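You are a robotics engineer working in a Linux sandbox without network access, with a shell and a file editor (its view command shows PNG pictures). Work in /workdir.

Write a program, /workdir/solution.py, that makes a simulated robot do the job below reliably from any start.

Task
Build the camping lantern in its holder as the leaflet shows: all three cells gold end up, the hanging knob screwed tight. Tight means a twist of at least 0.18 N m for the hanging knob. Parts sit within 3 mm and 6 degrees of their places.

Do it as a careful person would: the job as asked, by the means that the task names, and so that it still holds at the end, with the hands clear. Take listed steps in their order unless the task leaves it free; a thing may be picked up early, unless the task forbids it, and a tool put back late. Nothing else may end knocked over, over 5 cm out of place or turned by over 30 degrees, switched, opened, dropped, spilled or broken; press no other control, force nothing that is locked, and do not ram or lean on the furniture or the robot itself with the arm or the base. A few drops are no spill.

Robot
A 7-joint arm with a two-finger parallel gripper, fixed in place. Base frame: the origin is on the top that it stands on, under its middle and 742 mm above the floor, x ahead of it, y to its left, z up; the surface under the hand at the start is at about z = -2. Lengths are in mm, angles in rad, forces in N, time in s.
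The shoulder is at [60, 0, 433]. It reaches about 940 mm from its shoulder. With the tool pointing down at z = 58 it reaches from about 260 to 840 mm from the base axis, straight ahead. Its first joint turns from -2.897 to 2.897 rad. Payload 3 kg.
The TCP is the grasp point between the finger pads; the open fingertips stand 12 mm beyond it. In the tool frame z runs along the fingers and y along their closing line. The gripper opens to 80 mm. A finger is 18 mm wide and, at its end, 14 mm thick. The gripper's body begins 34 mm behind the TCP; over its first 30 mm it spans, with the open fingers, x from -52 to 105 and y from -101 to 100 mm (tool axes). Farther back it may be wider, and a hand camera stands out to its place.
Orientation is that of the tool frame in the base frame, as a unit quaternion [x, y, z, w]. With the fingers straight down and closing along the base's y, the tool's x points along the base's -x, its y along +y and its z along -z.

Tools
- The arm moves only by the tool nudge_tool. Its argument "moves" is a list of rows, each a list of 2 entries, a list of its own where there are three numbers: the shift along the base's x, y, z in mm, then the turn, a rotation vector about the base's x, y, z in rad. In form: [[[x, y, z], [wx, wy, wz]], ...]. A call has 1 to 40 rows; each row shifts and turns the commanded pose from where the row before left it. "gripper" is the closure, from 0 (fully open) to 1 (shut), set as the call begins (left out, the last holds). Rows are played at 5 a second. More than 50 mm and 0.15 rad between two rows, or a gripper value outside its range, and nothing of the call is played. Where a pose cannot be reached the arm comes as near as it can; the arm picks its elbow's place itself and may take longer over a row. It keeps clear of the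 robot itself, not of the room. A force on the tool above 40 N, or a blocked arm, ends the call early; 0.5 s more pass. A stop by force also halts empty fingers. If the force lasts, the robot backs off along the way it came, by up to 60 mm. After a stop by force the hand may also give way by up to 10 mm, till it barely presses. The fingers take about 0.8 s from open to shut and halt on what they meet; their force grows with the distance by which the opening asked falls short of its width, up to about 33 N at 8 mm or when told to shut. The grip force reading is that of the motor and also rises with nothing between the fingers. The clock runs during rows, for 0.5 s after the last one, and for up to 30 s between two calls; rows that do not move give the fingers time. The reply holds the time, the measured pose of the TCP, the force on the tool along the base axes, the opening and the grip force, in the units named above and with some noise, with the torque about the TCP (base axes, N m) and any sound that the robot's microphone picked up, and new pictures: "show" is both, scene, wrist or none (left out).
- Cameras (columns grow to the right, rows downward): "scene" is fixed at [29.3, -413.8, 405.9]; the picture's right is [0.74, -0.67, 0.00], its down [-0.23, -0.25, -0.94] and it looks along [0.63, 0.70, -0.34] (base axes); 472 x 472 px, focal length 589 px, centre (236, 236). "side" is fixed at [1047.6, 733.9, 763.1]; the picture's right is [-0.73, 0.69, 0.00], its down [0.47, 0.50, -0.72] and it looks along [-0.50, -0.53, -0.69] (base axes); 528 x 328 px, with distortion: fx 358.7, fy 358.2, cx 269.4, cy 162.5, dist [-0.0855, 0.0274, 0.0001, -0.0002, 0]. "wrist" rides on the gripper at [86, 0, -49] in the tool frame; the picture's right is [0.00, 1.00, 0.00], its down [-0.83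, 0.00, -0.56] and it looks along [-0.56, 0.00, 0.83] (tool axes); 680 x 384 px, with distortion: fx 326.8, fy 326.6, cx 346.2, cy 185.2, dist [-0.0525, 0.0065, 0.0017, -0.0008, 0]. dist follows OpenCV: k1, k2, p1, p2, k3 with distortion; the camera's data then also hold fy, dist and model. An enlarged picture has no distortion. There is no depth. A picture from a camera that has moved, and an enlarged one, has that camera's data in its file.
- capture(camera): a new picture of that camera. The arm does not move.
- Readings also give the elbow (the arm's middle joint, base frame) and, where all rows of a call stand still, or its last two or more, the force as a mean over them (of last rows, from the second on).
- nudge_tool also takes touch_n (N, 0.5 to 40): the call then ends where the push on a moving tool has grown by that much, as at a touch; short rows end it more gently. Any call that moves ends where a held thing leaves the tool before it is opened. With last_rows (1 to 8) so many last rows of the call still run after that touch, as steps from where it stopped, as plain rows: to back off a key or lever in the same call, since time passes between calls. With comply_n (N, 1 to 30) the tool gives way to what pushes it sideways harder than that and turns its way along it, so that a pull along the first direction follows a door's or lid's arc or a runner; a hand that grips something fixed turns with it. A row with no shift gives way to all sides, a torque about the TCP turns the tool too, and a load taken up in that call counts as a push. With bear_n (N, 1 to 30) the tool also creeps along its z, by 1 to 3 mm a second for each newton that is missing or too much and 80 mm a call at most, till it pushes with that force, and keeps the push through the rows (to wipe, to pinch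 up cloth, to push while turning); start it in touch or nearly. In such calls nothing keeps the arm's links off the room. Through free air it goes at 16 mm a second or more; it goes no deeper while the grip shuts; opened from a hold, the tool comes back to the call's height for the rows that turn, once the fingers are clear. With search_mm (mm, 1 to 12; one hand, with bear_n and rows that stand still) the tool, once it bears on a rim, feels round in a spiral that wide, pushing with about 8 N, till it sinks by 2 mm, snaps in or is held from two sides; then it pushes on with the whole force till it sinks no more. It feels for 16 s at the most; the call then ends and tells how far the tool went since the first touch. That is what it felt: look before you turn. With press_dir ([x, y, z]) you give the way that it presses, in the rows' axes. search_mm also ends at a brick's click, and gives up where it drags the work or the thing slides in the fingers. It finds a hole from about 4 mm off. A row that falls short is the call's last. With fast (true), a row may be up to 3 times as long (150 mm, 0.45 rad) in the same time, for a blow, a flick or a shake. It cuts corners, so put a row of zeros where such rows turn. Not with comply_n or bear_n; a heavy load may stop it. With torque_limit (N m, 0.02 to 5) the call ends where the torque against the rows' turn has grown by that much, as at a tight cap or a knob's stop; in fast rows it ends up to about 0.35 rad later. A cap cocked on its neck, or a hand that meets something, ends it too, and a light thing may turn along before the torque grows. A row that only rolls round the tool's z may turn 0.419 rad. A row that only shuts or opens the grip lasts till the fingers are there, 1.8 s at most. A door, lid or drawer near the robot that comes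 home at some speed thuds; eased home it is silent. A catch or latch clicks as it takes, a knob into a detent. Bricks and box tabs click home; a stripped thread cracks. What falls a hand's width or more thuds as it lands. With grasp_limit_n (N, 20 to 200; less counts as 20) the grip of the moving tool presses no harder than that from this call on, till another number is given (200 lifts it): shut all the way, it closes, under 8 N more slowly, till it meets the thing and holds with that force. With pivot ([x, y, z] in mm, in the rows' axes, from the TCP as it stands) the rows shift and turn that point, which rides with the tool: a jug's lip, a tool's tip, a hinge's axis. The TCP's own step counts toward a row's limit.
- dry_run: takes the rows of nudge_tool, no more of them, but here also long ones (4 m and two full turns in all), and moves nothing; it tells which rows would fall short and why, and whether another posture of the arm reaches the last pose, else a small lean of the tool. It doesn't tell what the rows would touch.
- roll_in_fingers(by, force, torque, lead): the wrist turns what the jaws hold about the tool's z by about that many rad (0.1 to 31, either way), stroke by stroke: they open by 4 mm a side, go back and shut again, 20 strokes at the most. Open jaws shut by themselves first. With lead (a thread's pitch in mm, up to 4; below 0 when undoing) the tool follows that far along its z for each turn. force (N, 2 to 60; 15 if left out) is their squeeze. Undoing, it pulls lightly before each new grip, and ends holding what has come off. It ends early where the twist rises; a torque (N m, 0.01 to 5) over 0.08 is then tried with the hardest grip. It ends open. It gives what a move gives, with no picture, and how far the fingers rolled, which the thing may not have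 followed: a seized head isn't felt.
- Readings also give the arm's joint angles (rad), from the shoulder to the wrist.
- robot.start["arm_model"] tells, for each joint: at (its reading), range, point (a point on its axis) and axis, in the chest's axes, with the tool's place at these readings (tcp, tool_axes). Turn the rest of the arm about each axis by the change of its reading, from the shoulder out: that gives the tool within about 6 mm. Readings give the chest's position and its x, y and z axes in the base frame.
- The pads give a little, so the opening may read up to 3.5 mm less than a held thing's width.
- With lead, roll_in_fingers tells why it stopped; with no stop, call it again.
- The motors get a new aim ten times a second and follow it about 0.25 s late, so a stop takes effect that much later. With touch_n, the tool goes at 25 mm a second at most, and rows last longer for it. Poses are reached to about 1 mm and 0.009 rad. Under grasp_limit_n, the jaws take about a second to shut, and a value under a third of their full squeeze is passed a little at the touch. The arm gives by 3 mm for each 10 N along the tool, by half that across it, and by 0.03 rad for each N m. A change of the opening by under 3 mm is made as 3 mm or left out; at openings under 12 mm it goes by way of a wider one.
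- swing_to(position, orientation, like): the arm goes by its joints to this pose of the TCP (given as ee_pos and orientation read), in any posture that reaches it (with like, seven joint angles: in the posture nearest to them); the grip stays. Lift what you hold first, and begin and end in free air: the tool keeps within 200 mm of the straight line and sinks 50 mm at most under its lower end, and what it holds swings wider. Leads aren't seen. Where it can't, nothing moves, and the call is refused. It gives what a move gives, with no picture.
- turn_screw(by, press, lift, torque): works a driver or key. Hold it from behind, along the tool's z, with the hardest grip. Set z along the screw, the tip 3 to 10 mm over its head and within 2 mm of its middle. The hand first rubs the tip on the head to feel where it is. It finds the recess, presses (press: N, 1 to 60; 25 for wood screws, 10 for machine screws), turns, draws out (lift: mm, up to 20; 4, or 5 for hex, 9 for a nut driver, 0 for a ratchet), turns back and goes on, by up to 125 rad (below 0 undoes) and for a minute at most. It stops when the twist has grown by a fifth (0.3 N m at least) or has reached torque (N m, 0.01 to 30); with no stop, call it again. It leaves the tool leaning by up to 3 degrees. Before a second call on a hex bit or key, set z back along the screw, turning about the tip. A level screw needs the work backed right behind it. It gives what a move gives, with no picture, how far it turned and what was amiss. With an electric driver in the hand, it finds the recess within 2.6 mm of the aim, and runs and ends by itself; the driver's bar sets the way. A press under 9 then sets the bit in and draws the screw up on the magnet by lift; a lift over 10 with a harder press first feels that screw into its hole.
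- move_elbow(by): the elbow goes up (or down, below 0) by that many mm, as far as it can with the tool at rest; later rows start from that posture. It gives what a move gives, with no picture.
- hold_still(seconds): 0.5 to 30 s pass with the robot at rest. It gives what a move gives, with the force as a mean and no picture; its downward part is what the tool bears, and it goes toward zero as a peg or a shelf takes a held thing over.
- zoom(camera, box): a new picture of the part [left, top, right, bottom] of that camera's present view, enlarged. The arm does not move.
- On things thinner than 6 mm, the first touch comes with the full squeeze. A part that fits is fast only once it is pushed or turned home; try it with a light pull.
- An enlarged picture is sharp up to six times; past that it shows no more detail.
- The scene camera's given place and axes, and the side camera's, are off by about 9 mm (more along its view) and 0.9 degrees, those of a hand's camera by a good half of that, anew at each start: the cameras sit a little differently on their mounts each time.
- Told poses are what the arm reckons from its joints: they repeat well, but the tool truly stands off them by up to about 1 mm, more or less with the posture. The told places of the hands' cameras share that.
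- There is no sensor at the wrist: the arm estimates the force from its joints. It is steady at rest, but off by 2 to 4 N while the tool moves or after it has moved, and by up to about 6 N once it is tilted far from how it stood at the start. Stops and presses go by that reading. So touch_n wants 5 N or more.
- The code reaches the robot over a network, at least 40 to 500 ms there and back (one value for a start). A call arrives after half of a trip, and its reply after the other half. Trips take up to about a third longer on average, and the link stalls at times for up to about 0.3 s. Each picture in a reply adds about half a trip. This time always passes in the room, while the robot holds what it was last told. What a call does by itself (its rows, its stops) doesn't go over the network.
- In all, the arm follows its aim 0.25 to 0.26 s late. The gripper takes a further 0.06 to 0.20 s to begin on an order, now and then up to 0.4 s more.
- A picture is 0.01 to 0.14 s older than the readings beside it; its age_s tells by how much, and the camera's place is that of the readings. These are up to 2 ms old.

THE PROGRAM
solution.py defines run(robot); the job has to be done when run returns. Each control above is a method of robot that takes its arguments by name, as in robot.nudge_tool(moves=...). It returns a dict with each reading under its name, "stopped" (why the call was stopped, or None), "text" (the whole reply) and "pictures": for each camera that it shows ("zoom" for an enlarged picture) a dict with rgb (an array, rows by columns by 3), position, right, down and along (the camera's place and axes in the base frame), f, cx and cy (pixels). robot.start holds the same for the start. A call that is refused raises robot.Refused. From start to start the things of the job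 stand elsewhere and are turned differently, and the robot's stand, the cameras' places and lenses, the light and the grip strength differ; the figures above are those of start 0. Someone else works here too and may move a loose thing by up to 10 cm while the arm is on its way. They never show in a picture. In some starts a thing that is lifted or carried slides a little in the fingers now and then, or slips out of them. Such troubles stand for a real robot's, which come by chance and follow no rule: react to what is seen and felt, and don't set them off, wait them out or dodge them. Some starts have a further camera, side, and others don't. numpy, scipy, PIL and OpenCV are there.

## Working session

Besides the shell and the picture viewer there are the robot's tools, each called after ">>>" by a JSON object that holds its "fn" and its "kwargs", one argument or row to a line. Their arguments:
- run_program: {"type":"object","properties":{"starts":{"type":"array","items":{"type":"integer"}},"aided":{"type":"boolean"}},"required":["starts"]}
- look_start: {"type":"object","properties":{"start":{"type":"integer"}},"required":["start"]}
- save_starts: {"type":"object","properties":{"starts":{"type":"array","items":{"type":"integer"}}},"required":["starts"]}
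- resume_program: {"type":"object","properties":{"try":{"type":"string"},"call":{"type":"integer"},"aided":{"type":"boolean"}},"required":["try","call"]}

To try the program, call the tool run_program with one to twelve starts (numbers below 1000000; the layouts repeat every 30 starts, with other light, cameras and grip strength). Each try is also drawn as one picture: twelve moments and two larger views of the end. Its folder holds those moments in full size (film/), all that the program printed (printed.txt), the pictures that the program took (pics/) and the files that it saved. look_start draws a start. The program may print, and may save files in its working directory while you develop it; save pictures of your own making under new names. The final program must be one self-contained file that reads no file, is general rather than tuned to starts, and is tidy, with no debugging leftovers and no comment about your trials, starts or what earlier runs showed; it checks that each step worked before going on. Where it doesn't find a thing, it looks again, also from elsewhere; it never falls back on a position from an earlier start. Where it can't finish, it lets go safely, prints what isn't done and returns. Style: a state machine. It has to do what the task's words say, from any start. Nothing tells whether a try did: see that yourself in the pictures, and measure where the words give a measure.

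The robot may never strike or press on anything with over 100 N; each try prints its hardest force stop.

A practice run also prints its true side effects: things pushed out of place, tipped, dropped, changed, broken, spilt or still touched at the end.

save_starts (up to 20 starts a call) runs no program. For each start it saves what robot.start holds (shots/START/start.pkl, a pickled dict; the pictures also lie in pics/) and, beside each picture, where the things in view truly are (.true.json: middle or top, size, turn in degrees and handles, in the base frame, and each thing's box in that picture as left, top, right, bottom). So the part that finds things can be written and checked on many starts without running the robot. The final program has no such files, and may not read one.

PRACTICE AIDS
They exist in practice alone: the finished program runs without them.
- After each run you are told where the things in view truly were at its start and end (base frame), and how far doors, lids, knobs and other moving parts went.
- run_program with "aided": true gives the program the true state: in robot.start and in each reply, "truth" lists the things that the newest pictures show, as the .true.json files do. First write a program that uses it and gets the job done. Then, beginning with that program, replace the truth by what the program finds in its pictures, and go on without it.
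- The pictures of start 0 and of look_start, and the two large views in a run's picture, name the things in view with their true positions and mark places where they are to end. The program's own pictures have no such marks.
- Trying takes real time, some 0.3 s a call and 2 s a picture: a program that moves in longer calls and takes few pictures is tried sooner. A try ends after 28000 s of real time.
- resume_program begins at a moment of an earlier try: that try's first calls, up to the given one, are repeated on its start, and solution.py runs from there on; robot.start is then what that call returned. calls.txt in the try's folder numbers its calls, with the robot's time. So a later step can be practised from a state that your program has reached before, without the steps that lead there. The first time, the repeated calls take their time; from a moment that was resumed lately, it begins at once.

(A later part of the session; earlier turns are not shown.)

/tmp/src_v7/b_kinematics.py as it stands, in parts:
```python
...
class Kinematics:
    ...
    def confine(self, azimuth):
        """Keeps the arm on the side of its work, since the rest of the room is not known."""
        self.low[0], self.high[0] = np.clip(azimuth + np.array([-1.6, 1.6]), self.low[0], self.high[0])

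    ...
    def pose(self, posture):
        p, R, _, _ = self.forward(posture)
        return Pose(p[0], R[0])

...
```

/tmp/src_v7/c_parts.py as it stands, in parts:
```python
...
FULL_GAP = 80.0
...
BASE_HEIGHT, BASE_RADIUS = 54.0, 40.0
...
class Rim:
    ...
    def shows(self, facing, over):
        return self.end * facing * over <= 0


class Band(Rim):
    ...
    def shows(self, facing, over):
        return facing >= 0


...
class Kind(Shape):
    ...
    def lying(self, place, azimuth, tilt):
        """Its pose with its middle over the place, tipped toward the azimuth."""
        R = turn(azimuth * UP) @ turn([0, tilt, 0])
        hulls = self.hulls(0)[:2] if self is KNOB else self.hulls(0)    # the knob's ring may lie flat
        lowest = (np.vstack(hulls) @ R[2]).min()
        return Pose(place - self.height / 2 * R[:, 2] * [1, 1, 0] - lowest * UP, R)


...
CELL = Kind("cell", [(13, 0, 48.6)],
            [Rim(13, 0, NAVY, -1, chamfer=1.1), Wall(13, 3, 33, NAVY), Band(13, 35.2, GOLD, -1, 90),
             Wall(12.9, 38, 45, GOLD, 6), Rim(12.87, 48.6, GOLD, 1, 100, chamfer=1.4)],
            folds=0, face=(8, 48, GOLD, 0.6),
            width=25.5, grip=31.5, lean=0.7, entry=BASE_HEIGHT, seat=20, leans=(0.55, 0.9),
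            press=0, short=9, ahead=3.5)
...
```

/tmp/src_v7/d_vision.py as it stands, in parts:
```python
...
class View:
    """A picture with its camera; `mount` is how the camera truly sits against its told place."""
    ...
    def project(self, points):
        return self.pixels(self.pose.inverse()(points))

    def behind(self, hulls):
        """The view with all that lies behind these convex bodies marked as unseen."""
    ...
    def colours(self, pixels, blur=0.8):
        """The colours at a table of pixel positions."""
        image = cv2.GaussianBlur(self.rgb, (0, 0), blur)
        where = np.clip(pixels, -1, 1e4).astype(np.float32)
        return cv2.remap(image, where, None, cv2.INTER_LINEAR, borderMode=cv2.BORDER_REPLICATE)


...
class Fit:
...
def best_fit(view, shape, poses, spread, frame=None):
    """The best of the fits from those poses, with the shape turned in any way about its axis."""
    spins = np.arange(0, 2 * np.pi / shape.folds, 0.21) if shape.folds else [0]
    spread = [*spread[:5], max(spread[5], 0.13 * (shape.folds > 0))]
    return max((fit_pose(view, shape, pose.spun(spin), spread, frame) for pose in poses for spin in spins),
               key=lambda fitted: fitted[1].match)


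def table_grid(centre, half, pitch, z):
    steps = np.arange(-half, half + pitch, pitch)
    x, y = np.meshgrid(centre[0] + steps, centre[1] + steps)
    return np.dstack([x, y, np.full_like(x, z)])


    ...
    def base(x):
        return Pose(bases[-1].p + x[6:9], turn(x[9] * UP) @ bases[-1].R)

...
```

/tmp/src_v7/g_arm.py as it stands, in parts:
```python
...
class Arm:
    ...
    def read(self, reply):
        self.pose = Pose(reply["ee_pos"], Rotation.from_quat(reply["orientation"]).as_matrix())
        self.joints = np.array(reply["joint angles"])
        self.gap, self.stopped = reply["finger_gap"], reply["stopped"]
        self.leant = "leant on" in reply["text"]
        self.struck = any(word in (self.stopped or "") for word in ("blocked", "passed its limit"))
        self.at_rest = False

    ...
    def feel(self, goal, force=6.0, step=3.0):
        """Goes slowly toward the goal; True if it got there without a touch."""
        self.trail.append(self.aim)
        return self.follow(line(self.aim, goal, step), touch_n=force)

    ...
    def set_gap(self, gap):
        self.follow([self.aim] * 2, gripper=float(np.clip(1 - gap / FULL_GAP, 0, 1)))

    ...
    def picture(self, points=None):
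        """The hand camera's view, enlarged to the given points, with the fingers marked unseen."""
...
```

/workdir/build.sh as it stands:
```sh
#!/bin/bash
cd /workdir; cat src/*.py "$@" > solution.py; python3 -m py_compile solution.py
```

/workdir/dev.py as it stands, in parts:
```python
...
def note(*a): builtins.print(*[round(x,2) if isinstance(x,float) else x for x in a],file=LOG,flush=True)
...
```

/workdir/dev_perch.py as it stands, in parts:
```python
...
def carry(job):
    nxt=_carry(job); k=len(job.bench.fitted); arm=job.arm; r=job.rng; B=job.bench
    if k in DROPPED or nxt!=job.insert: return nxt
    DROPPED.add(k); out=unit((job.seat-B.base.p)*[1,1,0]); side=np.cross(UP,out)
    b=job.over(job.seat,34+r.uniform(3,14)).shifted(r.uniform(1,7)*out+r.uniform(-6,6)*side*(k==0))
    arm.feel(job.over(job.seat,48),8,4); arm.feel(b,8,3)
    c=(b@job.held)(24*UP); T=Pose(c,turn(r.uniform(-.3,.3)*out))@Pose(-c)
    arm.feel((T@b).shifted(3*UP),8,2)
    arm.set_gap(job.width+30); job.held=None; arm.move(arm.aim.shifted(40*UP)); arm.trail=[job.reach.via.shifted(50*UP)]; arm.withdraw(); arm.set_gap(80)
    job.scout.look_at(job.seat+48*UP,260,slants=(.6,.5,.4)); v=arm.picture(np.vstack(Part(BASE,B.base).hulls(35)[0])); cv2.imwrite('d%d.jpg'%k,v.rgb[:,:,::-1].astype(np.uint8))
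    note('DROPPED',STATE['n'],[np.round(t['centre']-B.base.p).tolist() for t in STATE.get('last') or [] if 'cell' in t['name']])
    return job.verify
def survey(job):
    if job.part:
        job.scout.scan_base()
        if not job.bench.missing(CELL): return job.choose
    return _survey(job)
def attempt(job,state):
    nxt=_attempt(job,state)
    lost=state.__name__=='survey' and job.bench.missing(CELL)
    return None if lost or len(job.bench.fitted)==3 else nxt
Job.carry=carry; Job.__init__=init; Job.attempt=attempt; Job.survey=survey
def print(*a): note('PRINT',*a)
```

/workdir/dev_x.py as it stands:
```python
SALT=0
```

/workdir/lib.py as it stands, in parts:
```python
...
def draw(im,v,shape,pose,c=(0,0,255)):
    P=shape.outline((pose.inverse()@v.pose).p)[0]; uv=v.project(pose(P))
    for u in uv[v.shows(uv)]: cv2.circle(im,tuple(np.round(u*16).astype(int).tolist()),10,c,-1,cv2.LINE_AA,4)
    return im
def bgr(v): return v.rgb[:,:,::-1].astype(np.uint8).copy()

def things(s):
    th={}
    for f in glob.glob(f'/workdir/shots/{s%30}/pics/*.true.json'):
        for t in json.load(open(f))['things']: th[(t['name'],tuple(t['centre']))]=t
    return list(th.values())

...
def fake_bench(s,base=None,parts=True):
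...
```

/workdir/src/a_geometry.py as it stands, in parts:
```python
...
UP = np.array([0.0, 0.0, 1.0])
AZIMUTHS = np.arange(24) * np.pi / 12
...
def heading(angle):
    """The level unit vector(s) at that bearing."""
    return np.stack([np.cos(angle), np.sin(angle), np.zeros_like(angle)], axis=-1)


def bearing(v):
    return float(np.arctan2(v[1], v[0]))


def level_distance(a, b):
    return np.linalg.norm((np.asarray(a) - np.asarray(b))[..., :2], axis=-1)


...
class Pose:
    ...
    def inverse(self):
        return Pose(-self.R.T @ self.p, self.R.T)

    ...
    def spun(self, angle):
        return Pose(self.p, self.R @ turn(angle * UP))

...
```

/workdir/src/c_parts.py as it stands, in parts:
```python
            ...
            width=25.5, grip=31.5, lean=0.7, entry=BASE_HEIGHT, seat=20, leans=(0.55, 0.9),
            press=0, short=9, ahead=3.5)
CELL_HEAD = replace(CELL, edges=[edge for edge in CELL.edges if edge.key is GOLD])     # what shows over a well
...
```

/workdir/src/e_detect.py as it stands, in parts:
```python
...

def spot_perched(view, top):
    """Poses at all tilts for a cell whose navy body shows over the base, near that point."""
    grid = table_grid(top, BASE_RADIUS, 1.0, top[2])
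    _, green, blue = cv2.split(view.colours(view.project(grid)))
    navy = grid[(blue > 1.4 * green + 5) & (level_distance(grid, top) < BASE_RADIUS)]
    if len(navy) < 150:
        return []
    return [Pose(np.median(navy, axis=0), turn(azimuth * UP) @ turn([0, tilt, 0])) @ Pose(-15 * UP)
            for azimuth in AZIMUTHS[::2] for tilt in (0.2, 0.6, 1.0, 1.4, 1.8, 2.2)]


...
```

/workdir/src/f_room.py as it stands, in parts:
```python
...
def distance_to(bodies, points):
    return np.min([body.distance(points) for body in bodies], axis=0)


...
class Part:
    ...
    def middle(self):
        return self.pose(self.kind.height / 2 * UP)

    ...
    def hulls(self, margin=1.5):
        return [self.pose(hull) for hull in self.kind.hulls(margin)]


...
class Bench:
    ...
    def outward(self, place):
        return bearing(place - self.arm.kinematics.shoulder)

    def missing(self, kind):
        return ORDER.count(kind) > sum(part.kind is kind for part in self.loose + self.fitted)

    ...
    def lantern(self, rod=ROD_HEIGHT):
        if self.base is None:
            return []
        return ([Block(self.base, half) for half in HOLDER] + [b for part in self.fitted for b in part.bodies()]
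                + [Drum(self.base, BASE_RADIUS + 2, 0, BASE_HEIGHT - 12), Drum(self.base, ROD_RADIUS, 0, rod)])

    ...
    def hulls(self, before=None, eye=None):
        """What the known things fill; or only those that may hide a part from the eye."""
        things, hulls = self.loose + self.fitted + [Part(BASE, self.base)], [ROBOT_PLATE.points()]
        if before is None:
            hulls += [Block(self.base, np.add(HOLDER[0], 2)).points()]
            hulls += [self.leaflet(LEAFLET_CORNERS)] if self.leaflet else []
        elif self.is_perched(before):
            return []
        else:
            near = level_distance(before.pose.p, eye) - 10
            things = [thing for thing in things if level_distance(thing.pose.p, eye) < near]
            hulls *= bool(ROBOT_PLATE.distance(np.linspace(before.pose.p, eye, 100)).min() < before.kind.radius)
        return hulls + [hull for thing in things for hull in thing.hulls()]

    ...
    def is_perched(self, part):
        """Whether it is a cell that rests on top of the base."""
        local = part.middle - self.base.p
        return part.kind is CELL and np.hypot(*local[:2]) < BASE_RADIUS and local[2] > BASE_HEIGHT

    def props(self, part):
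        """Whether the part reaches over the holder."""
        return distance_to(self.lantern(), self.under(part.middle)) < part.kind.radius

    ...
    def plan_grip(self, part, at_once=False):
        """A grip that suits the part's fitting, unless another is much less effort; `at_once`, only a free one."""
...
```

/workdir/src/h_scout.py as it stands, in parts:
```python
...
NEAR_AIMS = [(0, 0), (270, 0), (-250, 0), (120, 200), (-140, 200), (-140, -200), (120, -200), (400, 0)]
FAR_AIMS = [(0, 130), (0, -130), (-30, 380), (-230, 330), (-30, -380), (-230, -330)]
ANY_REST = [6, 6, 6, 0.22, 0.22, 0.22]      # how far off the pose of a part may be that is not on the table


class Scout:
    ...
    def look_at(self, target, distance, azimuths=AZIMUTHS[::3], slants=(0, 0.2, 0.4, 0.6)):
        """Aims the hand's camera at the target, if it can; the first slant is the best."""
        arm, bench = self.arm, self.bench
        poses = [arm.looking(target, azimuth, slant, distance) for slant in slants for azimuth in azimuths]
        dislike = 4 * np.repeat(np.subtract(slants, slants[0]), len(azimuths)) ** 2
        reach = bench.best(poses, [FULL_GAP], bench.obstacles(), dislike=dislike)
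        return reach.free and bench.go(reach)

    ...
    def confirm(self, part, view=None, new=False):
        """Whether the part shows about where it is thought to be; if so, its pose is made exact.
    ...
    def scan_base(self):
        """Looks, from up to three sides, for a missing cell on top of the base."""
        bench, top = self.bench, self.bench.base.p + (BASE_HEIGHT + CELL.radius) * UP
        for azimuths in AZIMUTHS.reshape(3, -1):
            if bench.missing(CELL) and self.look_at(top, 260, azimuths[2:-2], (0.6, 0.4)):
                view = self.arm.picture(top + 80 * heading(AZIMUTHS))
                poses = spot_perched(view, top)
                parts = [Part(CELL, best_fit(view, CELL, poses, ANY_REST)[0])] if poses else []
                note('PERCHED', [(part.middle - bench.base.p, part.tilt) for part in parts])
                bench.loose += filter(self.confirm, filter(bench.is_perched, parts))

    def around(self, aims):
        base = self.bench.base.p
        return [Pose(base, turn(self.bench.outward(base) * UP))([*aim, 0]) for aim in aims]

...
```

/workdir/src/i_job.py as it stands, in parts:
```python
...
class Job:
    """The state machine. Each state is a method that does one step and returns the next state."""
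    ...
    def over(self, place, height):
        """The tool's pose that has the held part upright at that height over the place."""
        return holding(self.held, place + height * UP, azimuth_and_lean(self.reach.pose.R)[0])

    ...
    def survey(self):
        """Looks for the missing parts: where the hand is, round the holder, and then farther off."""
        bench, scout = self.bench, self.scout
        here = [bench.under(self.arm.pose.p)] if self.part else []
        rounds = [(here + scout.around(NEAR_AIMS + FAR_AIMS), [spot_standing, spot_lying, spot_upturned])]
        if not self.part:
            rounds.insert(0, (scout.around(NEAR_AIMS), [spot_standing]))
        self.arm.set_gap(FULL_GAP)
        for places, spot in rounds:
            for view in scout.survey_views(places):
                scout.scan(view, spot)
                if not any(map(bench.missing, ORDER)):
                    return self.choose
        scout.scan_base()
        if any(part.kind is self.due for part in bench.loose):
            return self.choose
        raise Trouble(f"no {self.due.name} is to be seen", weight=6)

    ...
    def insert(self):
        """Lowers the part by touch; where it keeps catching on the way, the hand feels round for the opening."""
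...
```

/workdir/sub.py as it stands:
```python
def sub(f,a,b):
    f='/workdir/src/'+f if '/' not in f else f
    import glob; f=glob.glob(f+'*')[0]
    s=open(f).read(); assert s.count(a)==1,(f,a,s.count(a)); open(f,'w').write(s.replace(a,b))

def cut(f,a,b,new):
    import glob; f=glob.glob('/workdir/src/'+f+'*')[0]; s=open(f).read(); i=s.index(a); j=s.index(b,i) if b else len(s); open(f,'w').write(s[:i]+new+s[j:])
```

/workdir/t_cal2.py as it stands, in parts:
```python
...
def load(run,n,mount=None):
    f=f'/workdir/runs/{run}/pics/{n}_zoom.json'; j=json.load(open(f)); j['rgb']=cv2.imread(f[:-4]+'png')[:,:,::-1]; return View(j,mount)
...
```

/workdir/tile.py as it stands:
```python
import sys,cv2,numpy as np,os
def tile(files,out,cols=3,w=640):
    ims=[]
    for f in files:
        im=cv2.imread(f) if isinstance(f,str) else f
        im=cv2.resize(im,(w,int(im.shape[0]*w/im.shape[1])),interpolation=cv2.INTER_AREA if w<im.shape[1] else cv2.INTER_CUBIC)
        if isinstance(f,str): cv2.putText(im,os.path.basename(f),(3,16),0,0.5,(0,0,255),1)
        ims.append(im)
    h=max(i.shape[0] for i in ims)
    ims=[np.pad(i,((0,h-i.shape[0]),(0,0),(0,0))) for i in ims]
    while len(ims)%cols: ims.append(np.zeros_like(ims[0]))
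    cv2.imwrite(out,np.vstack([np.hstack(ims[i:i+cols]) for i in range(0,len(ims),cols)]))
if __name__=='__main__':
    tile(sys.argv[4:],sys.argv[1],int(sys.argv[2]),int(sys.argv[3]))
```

```bash
cd /workdir; grep -B9 -A6 "#156 nudge" runs/041_start7/log.txt | cut -c1-420; grep -B3 "PRINT grip" runs/041_start3/log.txt | grep see | head -4;  grep -B8 -A3 "#308 nudge" runs/040_start29/log.txt | cut -c1-330; n=$(grep -B3 "PRINT grip" runs/041_start3/log.txt | grep see | head -1 | awk '{print $2}'); m=$(grep -B3 "PRINT grip: the cell is no" runs/041_start25/log.txt | grep see | head -1 | awk '{print $2}'); python3 tile.py /tmp/o.jpg 2 600 runs/041_start3/m$n.jpg runs/041_start25/m$m.jpg
```

```text
  hold steady 0.92
  see 151 cell [150.59 483.32 108.37] d(fwd,left,up) [-0.08 -0.03 -1.41] tilt [ 0.   -0.16] m0.92 s0.76
STATE insert
   #152 nudge 14 {'touch_n': 8} t226 [173.6 506.8 111.4] F [ 0.7 -0.5  1.8] g 25.0  
   #153 hold_ 0 {'seconds': 0.5} t228 [173.4 506.8 111.6] F [ 0.7 -0.6  1.7] g 25.0  
  hold steady 0.85
  hold slid 0.85
  see 154 cell [177.13 510.4   63.26] d(fwd,left,up) [-0.06  0.05 -0.01] tilt [ 0.   -0.15] m0.85 s0.77
   #155 nudge 3 {'touch_n': 7} t230 [173.  507.4 103. ] F [0.7 0.2 1.9] g 25.0  
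   #156 nudge 16 {'touch_n': 6} t234 [173.5 507.3  64.8] F [-0.1 -0.5  1.5] g 25.0  stops so far: 1, the hardest at 40 N | stopped in row 16: the force on the tool passed its limit at 40 N (the readings are from after the stop)
  DOWN cell [-0.55  0.36  0.71]
STATE release
   #157 nudge 2 {'gripper': 0.58125} t235 [173.5 507.2  64.8] F [ 0.1 -0.5  1.9] g 33.1  stops so far: 1, the hardest at 40 N
   #158 nudge 4  t236 [173.4 506.9 120. ] F [ 0.  -0.3  0.9] g 33.1  stops so far: 1, the hardest at 40 N
STATE verify
   #159 hold_ 0 {'seconds': 0.5} t238 [173.4 506.9 119.7] F [ 0.2 -0.3  0.8] g 33.1  stops so far: 1, the hardest at 40 N
  see 123 cell [ 65.27 522.87  49.64] d(fwd,left,up) [-0.9   0.26  1.36] tilt [ 28.39 -21.77] m0.60 s0.97
  see 141 cell [ 65.05 522.54  49.52] d(fwd,left,up) [-0.69  0.99  1.08] tilt [ 28.21 -22.07] m0.60 s0.98
  see 159 cell [ 65.03 522.64  49.55] d(fwd,left,up) [-0.6   0.85  1.03] tilt [ 28.3  -21.99] m0.59 s0.97
  see 177 cell [ 64.9  522.62  49.65] d(fwd,left,up) [-0.56  0.33  0.95] tilt [ 28.4  -21.79] m0.58 s0.97
   #303 hold_ 0 {'seconds': 0.5} t463 [142.7 519.2 107.2] F [-1.3 -1.8  2.4] g 25.1  
  hold steady 0.98
  see 304 cell [147.01 522.98  60.24] d(fwd,left,up) [ 0.05 -0.06  0.03] tilt [-0.14 -0.2 ] m0.98 s0.74
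   #305 nudge 4 {'touch_n': 7} t464 [142.9 519.   98.4] F [-1.  -0.7  1.3] g 25.1  
   #306 nudge 16 {'touch_n': 6} t466 [143.2 519.1  91.1] F [ 0.  -1.5  3.1] g 25.1  stopped in row 5: touch
  DOWN cell [ 0.06  0.78 31.96]
   #307 nudge 13 {'touch_n': 6} t467 [143.5 518.9  90.6] F [-0.9  0.9  1. ] g 25.1  stopped in row 3: touch
  DOWN cell [ 0.36  0.58 31.46]
   #308 nudge 3 {'bear_n': 8, 'search_mm': 3, 'press_dir': [0, 0, -1]} t478 [142.2 518.4  61.7] F [0.  0.8 2.8] g 25.1  the tool went since the first touch: [-1.3, -0.6, 0.1] | stops so far: 1, the hardest at 40 N | stopped in row 3: the force on the tool passed its limit at 40 N (the readings are from after the stop)
  SEARCH cell [-0.52  0.57  2.64]
STATE release
   #309 nudge 2 {'gripper': 0.58125} t479 [142.1 518.4  61.7] F [-0.8  0.4  2.8] g 33.0  stops so far: 1, the hardest at 40 N
```

View /tmp/o.jpg

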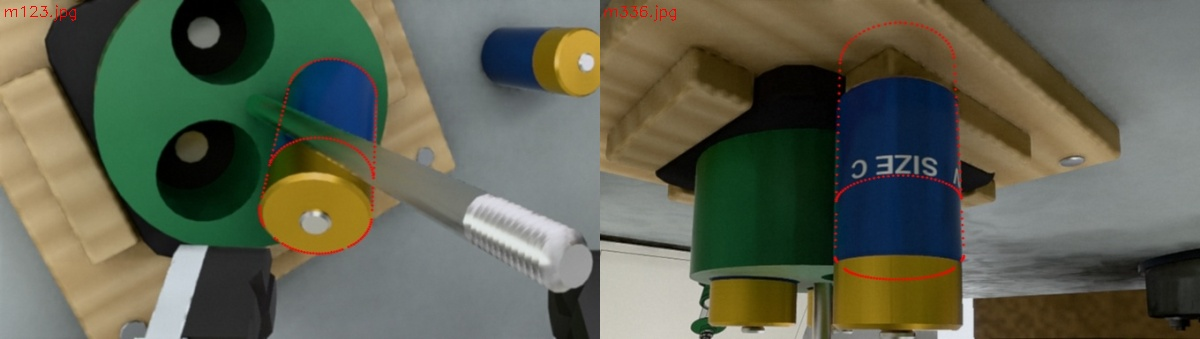

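```bash
cd /workdir; cp -r src /tmp/src_v8; python3 - <<'E'
from sub import *
sub('f_','''        elif self.is_perched(before):
            return []
''','''        elif self.is_perched(before):
            return things[-1].hulls()[1:]       # the rod alone
''')
sub('f_','''        """Whether it is a cell that rests on top of the base."""
        local = part.middle - self.base.p
        return part.kind is CELL and np.hypot(*local[:2]) < BASE_RADIUS and local[2] > BASE_HEIGHT
''','''        """Whether it is a cell that rests on the holder or on the base, but not in its seat."""
        return part.kind is CELL and self.props(part) and distance_to(self.lantern(), part.middle) > 8
''')
sub('e_','''def spot_perched(view, top):
    """Poses at all tilts for a cell whose navy body shows over the base, near that point."""
    grid = table_grid(top, BASE_RADIUS, 1.0, top[2])
    _, green, blue = cv2.split(view.colours(view.project(grid)))
    navy = grid[(blue > 1.4 * green + 5) & (level_distance(grid, top) < BASE_RADIUS)]
''','''def spot_perched(view, middle, radius):
    """Poses at all tilts for a cell whose navy body shows in that level disc."""
    grid = table_grid(middle, radius, 1.0, middle[2])
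    pixels = view.project(grid)
    _, green, blue = cv2.split(view.colours(pixels))
    navy = grid[(blue > 1.4 * green + 5) & view.shows(pixels) & (level_distance(grid, middle) < radius)]
''')
sub('h_','''        """Looks, from up to three sides, for a missing cell on top of the base."""
        bench, top = self.bench, self.bench.base.p + (BASE_HEIGHT + CELL.radius) * UP
        for azimuths in AZIMUTHS.reshape(3, -1):
            if bench.missing(CELL) and self.look_at(top, 260, azimuths[2:-2], (0.6, 0.4)):
                view = self.arm.picture(top + 80 * heading(AZIMUTHS))
                poses = spot_perched(view, top)
                parts = [Part(CELL, best_fit(view, CELL, poses, ANY_REST)[0])] if poses else []
''','''        """Looks, from up to three sides, for a missing cell on the base or on its holder."""
        bench, top = self.bench, self.bench.base(BASE_HEIGHT * UP)
        for azimuths in AZIMUTHS.reshape(3, -1):
            if bench.missing(CELL) and self.look_at(top, 270, azimuths[2:-2], (0.6, 0.4)):
                view = self.arm.picture(top + 110 * heading(AZIMUTHS))
                unknown = view.behind([hull for part in bench.loose for hull in part.hulls()])
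                poses = [pose for z, radius in PERCHES for pose in spot_perched(unknown, bench.base(z * UP), radius)]
                parts = [Part(CELL, best_fit(view, CELL, poses, ANY_REST)[0])] if poses else []
''')
sub('h_','''ANY_REST = [6, 6, 6, 0.22, 0.22, 0.22]      # how far off the pose of a part may be that is not on the table
''','''PERCHES = [(70, 40), (57, 60), (44, 75), (30, 85)]      # where a stray cell may rest on the lantern: height, radius
ANY_REST = [6, 6, 6, 0.22, 0.22, 0.22]                  # and how far off its pose may then be
''')
sub('i_','''        scout.scan_base()
''','')
sub('i_','''        """Looks for the missing parts: where the hand is, round the holder, and then farther off."""''','''        """Looks for the missing parts: on the lantern, where the hand was, round the holder, and farther off."""''')
sub('i_','''        if not self.part:
            rounds.insert(0, (scout.around(NEAR_AIMS), [spot_standing]))
        self.arm.set_gap(FULL_GAP)
''','''        self.arm.set_gap(FULL_GAP)
        if self.part:
            scout.scan_base()
        else:
            rounds.insert(0, (scout.around(NEAR_AIMS), [spot_standing]))
''')
sub('c_','press=0, short=9','press=-1, short=9')
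E
cat > t_leaf.py <<'E'
from lib import *
from multiprocessing import Pool
def one(a):
    s,x,d,az=a
    B=fake_bench(s,parts=False); B.arm.kinematics.confine(B.outward(B.base.p))
    L=B.leaflet
    if L.inverse()(B.base.p)[1]>0: B.leaflet=L=L.spun(np.pi)
    y=-96-d-13*abs(np.cos(az))-24*abs(np.sin(az))
    P=Part(CELL,CELL.lying(L([x,y,0]),bearing(L.R[:,0])+az,np.pi/2))
    B.loose.append(P); g=B.plan_grip(P,True); return a,g.cost,level_distance(P.middle,[0,0,0])
if __name__=='__main__':
    r=np.random.default_rng(0); S=[s for s in range(30) if fake_bench(s) and fake_bench(s).leaflet]
    AZ=np.arange(0,1.6,.26); DD=(0,10,25,45)
    A=[(r.choice(S),r.uniform(-170,170),d,az*r.choice([1,-1])+np.pi*r.integers(2)) for d in DD for az in AZ for _ in range(6)]
    O=Pool(os.cpu_count()).map(one,A); print(np.array([o[1]<np.inf for o in O]).reshape(len(DD),len(AZ),-1).mean(axis=2))
E
time python3 t_leaf.py; grep -n "class Pose" -A32 src/a_geometry.py
```

```text
[[0.   0.   0.   0.   1.   1.   1.  ]
 [1.   0.   0.   0.5  1.   1.   1.  ]
 [1.   1.   1.   0.83 0.67 1.   1.  ]
 [1.   1.   1.   1.   1.   1.   1.  ]]
60:class Pose:
61-    p: np.ndarray
62-    R: np.ndarray = field(default_factory=lambda: np.eye(3))
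63-
64-    def __post_init__(self):
65-        self.p = np.array(self.p, float)
66-
67-    def __call__(self, points):
68-        return np.asarray(points, float) @ self.R.T + self.p
69-
70-    def __matmul__(self, other):
71-        return Pose(self(other.p), self.R @ other.R)
72-
73-    def inverse(self):
74-        return Pose(-self.R.T @ self.p, self.R.T)
75-
76-    def shifted(self, by):
77-        return Pose(self.p + by, self.R)
78-
79-    def spun(self, angle):
80-        return Pose(self.p, self.R @ turn(angle * UP))
81-
82-    @property
83-    def axis(self):
84-        return self.R[:, 2]
85-
86-
87-def small_pose(x):
88-    """A pose from three shifts and a rotation vector."""
89-    return Pose(x[:3], turn(x[3:6]))
90-
91-
real	0m27.941s
user	0m43.483s
sys	0m1.277s
```

```bash
cd /workdir; python3 - <<'E'
s=open('dev_perch.py').read()
a=s.index('def survey(job)'); b=s.index('def attempt')
s=s[:a]+s[b:]; s=s.replace('; Job.survey=survey','')
s=s.replace('''    arm.feel(job.over(job.seat,48),8,4); arm.feel(b,8,3)
''','''    if SALT%2:
        place=B.base.p+r.uniform(55,68)*out; b=job.over(place,24+r.uniform(3,10)); arm.feel(job.over(place,60),8,4)
    else: arm.feel(job.over(job.seat,48),8,4)
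    arm.feel(b,8,3)
''').replace("r.uniform(-.3,.3)*out","r.uniform(-.3,.3)*out*(1-.7*(SALT%2))")
open('dev_perch.py','w').write(s)
E
echo "SALT=1" > dev_x.py; ./build.sh dev.py dev_perch.py dev_x.py
```

```text
(no output)
```

>>> {"fn": "run_program", "kwargs": {
  "starts": [2,7,16,19,28,10],
  "aided": true
}}

```text
start 2: the program ran to its end; ended at 864 s after 473 calls; force stops 0; side effects: none; picture: runs/042_start2/film.png
truly, at the start (base frame, mm): large cell middle [196.0, 682.0, 21.0], turned 105.0 degrees; large cell middle [339.0, 747.0, 21.0], turned 67.0 degrees; large cell middle [248.0, 652.0, 21.0], turned -103.0 degrees; lamp deck middle [161.0, 835.0, 41.0], turned 91.0 degrees; diffuser tube middle [127.0, 698.0, 29.0], turned 27.0 degrees; lantern globe middle [245.0, 457.0, 31.0], turned 172.0 degrees; lantern hood middle [73.0, 366.0, 6.0], turned -154.0 degrees; hanging knob middle [-32.0, 509.0, 13.0], turned -145.0 degrees; lantern base middle [116.0, 537.0, 89.0], turned -130.0 degrees; lantern leaflet middle [420.0, 406.0, 128.0], turned -128.0 degrees
truly, at the end (base frame, mm): large cell middle [112.0, 515.0, 41.0], turned 50.0 degrees; large cell middle [100.0, 550.0, 41.0], turned -13.0 degrees; large cell middle [135.0, 544.0, 41.0], turned -89.0 degrees; lamp deck middle [161.0, 835.0, 41.0], turned 91.0 degrees; diffuser tube middle [127.0, 698.0, 29.0], turned 27.0 degrees; lantern globe middle [-57.0, 635.0, 31.0], turned -128.0 degrees; lantern hood middle [73.0, 366.0, 6.0], turned -154.0 degrees; hanging knob middle [-32.0, 509.0, 13.0], turned -145.0 degrees; lantern base middle [116.0, 537.0, 89.0], turned -129.0 degrees; lantern leaflet middle [420.0, 406.0, 128.0], turned -128.0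 degrees

start 7: the program ran to its end; ended at 798 s after 481 calls; force stops 1, the hardest at 40 N; side effects: none; picture: runs/042_start7/film.png
truly, at the start (base frame, mm): large cell middle [291.0, 423.0, 21.0], turned 90.0 degrees; large cell middle [-11.0, 305.0, 21.0], turned -92.0 degrees; large cell middle [69.0, 435.0, 21.0], turned 107.0 degrees; lamp deck middle [-108.0, 414.0, 41.0], turned -82.0 degrees; diffuser tube middle [376.0, 629.0, 29.0], turned -158.0 degrees; lantern globe middle [281.0, 619.0, 31.0], turned -162.0 degrees; lantern hood middle [163.0, 667.0, 6.0], turned -170.0 degrees; hanging knob middle [376.0, 539.0, 13.0], turned -164.0 degrees; lantern base middle [198.0, 515.0, 89.0], turned 41.0 degrees
truly, at the end (base frame, mm): large cell middle [205.0, 535.0, 41.0], turned -8.0 degrees; large cell middle [212.0, 499.0, 41.0], turned 144.0 degrees; large cell middle [178.0, 512.0, 41.0], turned -132.0 degrees; lamp deck middle [-108.0, 414.0, 41.0], turned -82.0 degrees; diffuser tube middle [376.0, 629.0, 29.0], turned -158.0 degrees; lantern globe middle [281.0, 619.0, 31.0], turned -162.0 degrees; lantern hood middle [56.0, 373.0, 6.0], turned -135.0 degrees; hanging knob middle [376.0, 539.0, 13.0], turned -164.0 degrees; lantern base middle [198.0, 515.0, 89.0], turned 41.0 degrees; lantern leaflet middle [-76.0, 690.0, 128.0], turned 40.0 degrees

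start 16: the program ran to its end; ended at 597 s after 363 calls; force stops 0; side effects: none; picture: runs/042_start16/film.png
truly, at the start (base frame, mm): large cell middle [560.0, 241.0, 19.0], turned -57.0 degrees; large cell middle [674.0, 258.0, 19.0], turned 50.0 degrees; large cell middle [651.0, 82.0, 19.0], turned 161.0 degrees; lamp deck middle [893.0, 22.0, 39.0], turned 150.0 degrees; diffuser tube middle [288.0, 149.0, 28.0], turned 155.0 degrees; lantern globe middle [533.0, -5.0, 29.0], turned -105.0 degrees; lantern hood middle [334.0, 23.0, 4.0], turned -167.0 degrees; hanging knob middle [214.0, 234.0, 11.0], turned -74.0 degrees; lantern base middle [495.0, 124.0, 88.0], turned 180.0 degrees
truly, at the end (base frame, mm): large cell middle [495.0, 145.0, 39.0], turned 118.0 degrees; large cell middle [477.0, 113.0, 39.0], turned -21.0 degrees; large cell middle [513.0, 113.0, 39.0], turned 125.0 degrees; lamp deck middle [893.0, 22.0, 39.0], turned 150.0 degrees; diffuser tube middle [288.0, 149.0, 28.0], turned 155.0 degrees; lantern globe middle [444.0, 317.0, 29.0], turned -75.0 degrees; lantern hood middle [334.0, 23.0, 4.0], turned -167.0 degrees; hanging knob middle [214.0, 234.0, 11.0], turned -74.0 degrees; lantern base middle [495.0, 124.0, 88.0], turned 180.0 degrees; lantern leaflet middle [505.0, -200.0, 127.0], turned -172.0 degrees

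start 19: the program ran to its end; ended at 788 s after 465 calls; force stops 0; side effects: none; picture: runs/042_start19/film.png
truly, at the start (base frame, mm): large cell middle [379.0, 188.0, 25.0], turned -34.0 degrees; large cell middle [275.0, 285.0, 25.0], turned 168.0 degrees; large cell middle [246.0, 384.0, 25.0], turned 36.0 degrees; lamp deck middle [318.0, 70.0, 45.0], turned -51.0 degrees; diffuser tube middle [695.0, 356.0, 33.0], turned -19.0 degrees; lantern globe middle [476.0, 466.0, 35.0], turned -24.0 degrees; lantern hood middle [622.0, 148.0, 10.0], turned -134.0 degrees; hanging knob middle [465.0, 150.0, 17.0], turned -172.0 degrees; lantern base middle [441.0, 283.0, 93.0], turned 2.0 degrees; lantern leaflet middle [450.0, 621.0, 132.0], turned 0.0 degrees
truly, at the end (base frame, mm): large cell middle [459.0, 294.0, 45.0], turned 8.0 degrees; large cell middle [422.0, 294.0, 45.0], turned -102.0 degrees; large cell middle [442.0, 263.0, 45.0], turned 91.0 degrees; lamp deck middle [318.0, 70.0, 45.0], turned -51.0 degrees; diffuser tube middle [268.0, 383.0, 33.0], turned 14.0 degrees; lantern globe middle [476.0, 466.0, 35.0], turned -24.0 degrees; lantern hood middle [622.0, 148.0, 10.0], turned -134.0 degrees; hanging knob middle [508.0, 102.0, 17.0], turned 178.0 degrees; lantern base middle [441.0, 283.0, 93.0], turned 2.0 degrees; lantern leaflet middle [450.0, 621.0, 132.0], turned 0.0 degrees

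start 28: the program ran to its end; ended at 908 s after 550 calls; force stops 0; side effects: none; picture: runs/042_start28/film.png
truly, at the start (base frame, mm): large cell middle [408.0, 506.0, 21.0], turned 78.0 degrees; large cell middle [667.0, 459.0, 21.0], turned 156.0 degrees; large cell middle [566.0, 479.0, 21.0], turned -11.0 degrees; lamp deck middle [500.0, 551.0, 41.0], turned -64.0 degrees; diffuser tube middle [327.0, 296.0, 29.0], turned 106.0 degrees; lantern globe middle [417.0, 139.0, 31.0], turned 172.0 degrees; lantern hood middle [617.0, 291.0, 6.0], turned 162.0 degrees; hanging knob middle [231.0, 273.0, 13.0], turned -165.0 degrees; lantern base middle [480.0, 369.0, 89.0], turned -131.0 degrees; lantern leaflet middle [724.0, 135.0, 129.0], turned -131.0 degrees
truly, at the end (base frame, mm): large cell middle [501.0, 376.0, 41.0], turned 155.0 degrees; large cell middle [477.0, 348.0, 41.0], turned 74.0 degrees; large cell middle [465.0, 383.0, 41.0], turned -179.0 degrees; lamp deck middle [500.0, 551.0, 41.0], turned -64.0 degrees; diffuser tube middle [327.0, 296.0, 29.0], turned 106.0 degrees; lantern globe middle [417.0, 139.0, 31.0], turned 172.0 degrees; lantern hood middle [619.0, 291.0, 6.0], turned 161.0 degrees; hanging knob middle [231.0, 273.0, 13.0], turned -165.0 degrees; lantern base middle [481.0, 369.0, 89.0], turned -131.0 degrees; lantern leaflet middle [724.0, 135.0, 129.0], turned -131.0 degrees

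start 10: the program ran to its end; ended at 838 s after 512 calls; force stops 0; side effects: none; picture: runs/042_start10/film.png
truly, at the start (base frame, mm): large cell middle [560.0, 193.0, 23.0], turned -12.0 degrees; large cell middle [155.0, 192.0, 23.0], turned 41.0 degrees; large cell middle [491.0, 394.0, 23.0], turned -29.0 degrees; lamp deck middle [269.0, 191.0, 43.0], turned 153.0 degrees; diffuser tube middle [691.0, 126.0, 32.0], turned -89.0 degrees; lantern globe middle [477.0, 151.0, 33.0], turned 132.0 degrees; lantern hood middle [593.0, 514.0, 8.0], turned -44.0 degrees; hanging knob middle [721.0, 322.0, 15.0], turned -177.0 degrees; lantern base middle [466.0, 276.0, 92.0], turned 41.0 degrees; lantern leaflet middle [319.0, 566.0, 131.0], turned 33.0 degrees
truly, at the end (base frame, mm): large cell middle [472.0, 295.0, 43.0], turned 52.0 degrees; large cell middle [480.0, 259.0, 43.0], turned -107.0 degrees; large cell middle [445.0, 271.0, 43.0], turned 148.0 degrees; lamp deck middle [366.0, 103.0, 43.0], turned 63.0 degrees; diffuser tube middle [612.0, 361.0, 32.0], turned -75.0 degrees; lantern globe middle [477.0, 151.0, 33.0], turned 132.0 degrees; lantern hood middle [593.0, 514.0, 8.0], turned -44.0 degrees; hanging knob middle [721.0, 322.0, 15.0], turned -177.0 degrees; lantern base middle [466.0, 275.0, 92.0], turned 41.0 degrees; lantern leaflet middle [319.0, 566.0, 131.0], turned 33.0 degrees
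```

```bash
cd /workdir; for s in 2 7 16 19 28 10; do echo "== $s"; grep -E "PERCHED \[\(|TROUBLE|GONE|FOUND|passed its|DROPPED" runs/042_start$s/log.txt | awk 'f||/DROPPED/{f=1;print}' | grep -v "not in its place" | sed -E 's/^DROPPED.*/DROP/; s/\(array\(//; s/(\.[0-9][0-9])[0-9]+/\1/g' | cut -c1-150 | tr '\n' ';'; echo; done; grep -B7 "passed its" runs/042_start7/log.txt | cut -c1-200
```

```text
== 2
DROP;PERCHED [[ 26.81, -88.47,  30.78]), 2.06)];FOUND cell [127.14 454.77  19.96] 1.92;DROP;PERCHED [[-84.69,  34.77,  30.51]), 1.94)];PERCHED [[-78.35,  45.04,  26.93]), 1.91)];PERCHED [[-81.53,  50.76,  20.57]), 1.66)];FOUND cell [ 47.25 570.99   8.14] 1.57;GONE cell [-58.69 435.96  -4.86];FOUND cell [-45.31 424.9    8.14] 1.57;DROP;FOUND cell [211.66 599.51   8.14] 1.57;
== 7
DROP;PERCHED [[-95.36,  11.02,  21.88]), 1.58)];   #151 nudge 16 {'touch_n': 6} t235 [174.1 507.4  64.8] F [-0.5 -1.   1.5] g 25.4  stops so far: 1, the hardest at 40 N | stopped in row 16: the forc;DROP;PERCHED [[-31.  ,  60.24,  56.31]), 2.32)];PERCHED [[-22.55,  88.94,  21.  ]), 1.98)];PERCHED [[-21.9 ,  87.08,  16.63]), 2.01)];GONE cell [187.35 583.9   23.64];PERCHED [[-38.05,  86.36,  34.8 ]), 1.80)];PERCHED [[-24.19,  91.74,  33.27]), 1.66)];FOUND cell [173.41 601.7    8.54] 1.57;DROP;FOUND cell [243.6  419.99   8.54] 1.57;TROUBLE a swing ended early (the held thing left the tool; the commanded pose is now the measured one);FOUND cell [402.72 453.53   8.54] 1.57;
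== 16
DROP;PERCHED [[-67.67, -62.92,  16.19]), 1.63)];PERCHED [[-70.56, -65.99,  20.1 ]), 1.60)];PERCHED [[-65.84, -68.26,  22.45]), 1.59)];DROP;PERCHED [[-3.03, 87.64, 28.39]), 2.41)];PERCHED [[ 5.43, 93.7 , 21.58]), 1.61)];PERCHED [[-7.11, 97.17, 28.79]), 1.75)];FOUND cell [496.07 201.21   5.6 ] 1.57;DROP;PERCHED [[ 91.52, -15.49,  31.45]), 1.76)];FOUND cell [577.36  96.6    5.6 ] 1.57;
== 19
DROP;FOUND cell [339.24 373.48  48.06] 3.14;DROP;PERCHED [[-33.48, -63.81,  38.76]), 1.46)];GONE hanging knob [465.06 150.27  -0.54];FOUND hanging knob [508.39 101.71  -0.54] 0.0;FOUND cell [419.99 208.09  12.46] 1.57;DROP;FOUND cell [679.08 324.9   12.46] 1.57;
== 28
DROP;FOUND cell [410.95 447.46   8.83] 1.57;DROP;FOUND cell [563.61 299.8    8.83] 1.57;TROUBLE the way up ended early (stopped in row 4: the held thing left the tool; the commanded pose is now the measured one);PERCHED [[-50.86,  67.41,  54.41]), 0.94)];FOUND cell [412.23 446.81   8.83] 1.57;TROUBLE the cell is no longer where it was;FOUND cell [291.01 490.4   -4.17] 0.0;DROP;PERCHED [[ 87.17, -19.33,  39.3 ]), 1.95)];FOUND cell [569.09 320.71   8.83] 1.57;GONE cell [345.45 474.92   8.83];FOUND cell [358.13 467.8    8.83] 1.57;
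== 10
DROP;FOUND cell [314.71 354.66  11.15] 1.57;TROUBLE the cell is no longer where it was;FOUND cell [401.75 396.98  -1.85] 0.0;DROP;FOUND cell [543.89 206.61  11.15] 1.57;DROP;PERCHED [[ 39.47, -61.88,  57.8 ]), 0.86)];FOUND cell [522.71 202.86  11.15] 1.57;
STATE insert
   #147 nudge 14 {'touch_n': 8} t228 [173.3 506.5 110.7] F [ 0.7 -0.9  1.2] g 25.4  
   #148 hold_ 0 {'seconds': 0.5} t229 [173.3 506.5 110.8] F [ 0.7 -0.9  1.3] g 25.4  
  hold steady 0.85
  hold slid 0.84
  see 149 cell [176.89 510.65  63.56] d(fwd,left,up) [-0.35  0.04  0.05] tilt [-0.1  0. ] m0.85 s0.77
   #150 nudge 4 {'touch_n': 7} t231 [174.1 506.9 101.9] F [ 0.3 -0.4  1.4] g 25.4  
   #151 nudge 16 {'touch_n': 6} t235 [174.1 507.4  64.8] F [-0.5 -1.   1.5] g 25.4  stops so far: 1, the hardest at 40 N | stopped in row 16: the force on the tool passed its limit at 40 N (the readin
```

```bash
cd /workdir; sed -i 's/press=-1, short=9/press=-2, short=9/' src/c_parts.py; grep -A1 "#151 nudge" runs/042_start7/log.txt | tail -1; cat > t_perch.py <<'E'
from lib import *
from multiprocessing import Pool
def cases(run):
    D=pickle.load(open(f'/workdir/runs/{run}/data.pkl','rb')); mount=Pose(*D['mount']); base=Pose(*D['base'])
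    files=sorted(glob.glob(f'/workdir/runs/{run}/pics/*_zoom.json')); calls=[l for l in open(f'runs/{run}/calls.txt') if 'zoom' in l]
    nums=[int(re.match(r'\s*(\d+)',l).group(1)) for l in calls]; assert len(nums)==len(files),(len(nums),len(files)); F=dict(zip(nums,files))
    T=None; out=[]; c=0
    for l in open(f'runs/{run}/log.txt'):
        if l.startswith('   #'): n=int(l.split()[0][1:])
        if l.startswith('DROPPED'): T=np.array(eval(l.split(' ',2)[2])); c=0
        if l.startswith('GRIP'): T=None
        if l.startswith('PERCHED [(') and T is not None and n+1 in F and c<3:
            j=json.load(open(F[n+1])); j['rgb']=cv2.imread(F[n+1][:-4]+'png')[:,:,::-1]; out.append((run,View(j,mount),base,T)); c+=1
    return out
def one(a):
    run,v,base,T=a
    known=[t for t in T if abs(t[2]-25.5)<1.5 and np.hypot(*t[:2])>100]
    u=v.behind([h for t in known for h in Part(CELL,Pose(base.p+t*[1,1,0])).hulls()])
    poses=[p for z,r in PERCHES for p in spot_perched(u,base(z*UP),r)]
    if not poses: return '',None
    t0=time.time(); o=run[2:]; pose,fit=FIT(v,poses); m=Part(CELL,pose).middle-base.p; t=T[np.linalg.norm(T-m,axis=1).argmin()]
    o+=' %s n%d e%.1f m%.2f s%.2f tilt%.2f %.0fs'%(t,len(poses),np.linalg.norm(t-m),fit.match,fit.seen,Part(CELL,pose).tilt,time.time()-t0)
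    im=draw(bgr(v),v,CELL,pose); c=v.project(base.p+t); s=45*v.f/np.linalg.norm(v.pose.p-base.p-t)
    return o,cv2.warpAffine(im,np.array([[80/s,0,80-c[0]*80/s],[0,80/s,80-c[1]*80/s]]),(160,160))
def FIT(v,poses):
    if 'refit' in globals(): return refit(v,poses)
    return best_fit(v,CELL,poses,ANY_REST)
if __name__=='__main__':
    C=[c for r in sorted(glob.glob('runs/042_*'))+['runs/041_start11','runs/041_start16'] for c in cases(os.path.basename(r))]
    O=Pool(os.cpu_count()).map(one,C)
    for k,(o,_) in enumerate(O): print(k,o)
    tile([i for _,i in O if i is not None],'/tmp/o.jpg',8,160)
E
python3 t_perch.py
```

```text
  DOWN cell [-0.02  0.76  1.71]
0 2_start10 [ 73. -91.  13.] n216 e53.7 m0.38 s0.38 tilt2.30 8s
1 2_start16 [-67. -68.  26.] n72 e11.1 m0.97 s1.00 tilt1.63 2s
2 2_start16 [-67. -68.  26.] n144 e7.2 m0.94 s1.00 tilt1.61 5s
3 2_start16 [-67. -68.  26.] n72 e3.7 m0.87 s1.00 tilt1.59 3s
4 2_start16 [  1. 100.  14.] n288 e41.4 m0.60 s1.00 tilt2.26 10s
5 2_start16 [  1. 100.  14.] n144 e16.2 m0.51 s1.00 tilt1.67 5s
6 2_start16 [-67. -68.  26.] n72 e3.4 m0.87 s1.00 tilt1.59 2s
7 2_start16 [107. -26.  14.] n216 e25.6 m0.61 s1.00 tilt1.77 7s
8 2_start19 [-30. -98.  14.] n144 e42.4 m0.62 s1.00 tilt1.46 5s
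9 2_start2 [ 27. -98.  21.] n216 e13.7 m0.48 s1.00 tilt2.07 7s
10 2_start2 [-86.  49.  14.] n72 e22.4 m0.60 s1.00 tilt1.95 2s
11 2_start2 [-86.  49.  14.] n216 e18.8 m0.44 s1.00 tilt1.93 7s
12 2_start2 [ 27. -98.  21.] n216 e50.2 m0.55 s1.00 tilt2.13 7s
13 2_start28 [110. -36.  13.] n72 e38.7 m0.59 s1.00 tilt1.96 2s
14 2_start7 [-95.   9.  24.] n72 e2.9 m0.87 s1.00 tilt1.59 2s
15 2_start7 [-22.  89.  21.] n288 e46.4 m0.60 s1.00 tilt2.32 9s
16 2_start7 [-95.   9.  24.] n216 e38.9 m0.62 s1.00 tilt1.78 6s
17 2_start7 [-95.   9.  24.] n144 e4.4 m0.91 s1.00 tilt1.62 4s
18 1_start11 [-13. -13.  70.] n288 e0.9 m0.82 s1.00 tilt0.65 9s
19 1_start11 [ 9. 14. 72.] n288 e4.4 m0.79 s1.00 tilt0.42 8s
20 1_start11 [ 15. -14.  78.] n288 e1.7 m0.73 s1.00 tilt0.23 7s
21 1_start16 [-7. 15. 73.] n288 e4.3 m0.70 s1.00 tilt0.46 7s
22 1_start16 [ 17. -10.  78.] n288 e3.9 m0.77 s1.00 tilt0.15 7s
```

View /tmp/o.jpg

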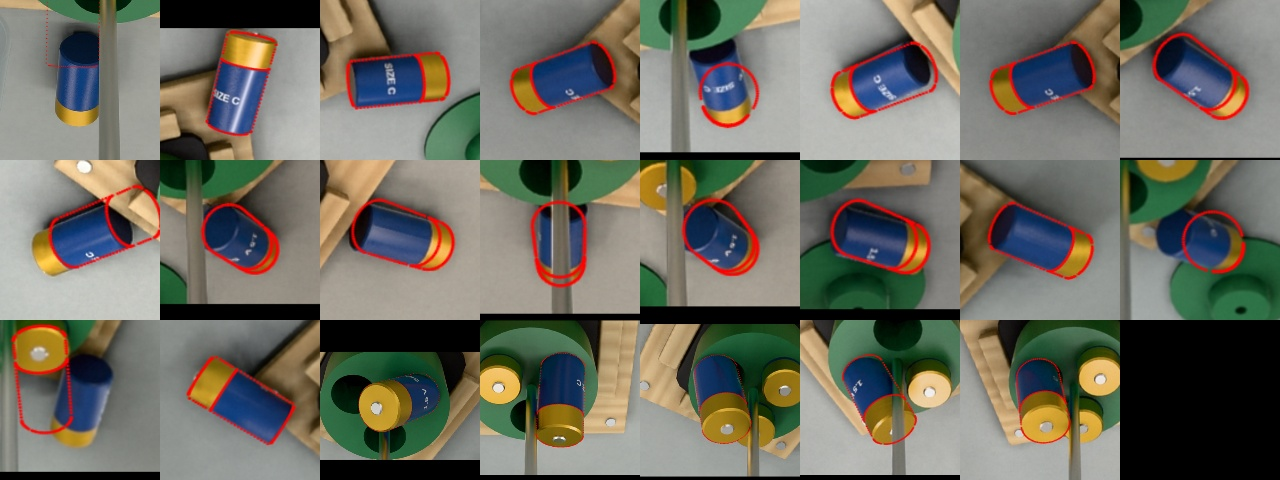

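```bash
cd /workdir; python3 - <<'E'
from sub import *
sub('h_','''                parts = [Part(CELL, best_fit(view, CELL, poses, ANY_REST)[0])] if poses else []
                note('PERCHED', [(part.middle - bench.base.p, part.tilt) for part in parts])
                bench.loose += filter(self.confirm, filter(bench.is_perched, parts))
''','''                if poses:
                    pose, fit = best_fit(view, CELL, poses, ANY_REST)
                    part = Part(CELL, pose)
                    note('PERCHED', [(part.middle - bench.base.p, part.tilt, fit.match)])
                    if fit.match > 0.66 and bench.is_perched(part) and self.confirm(part):
                        bench.loose.append(part)
''')
E
echo "SALT=2" > dev_x.py; ./build.sh dev.py dev_perch.py dev_x.py
```

```text
(no output)
```

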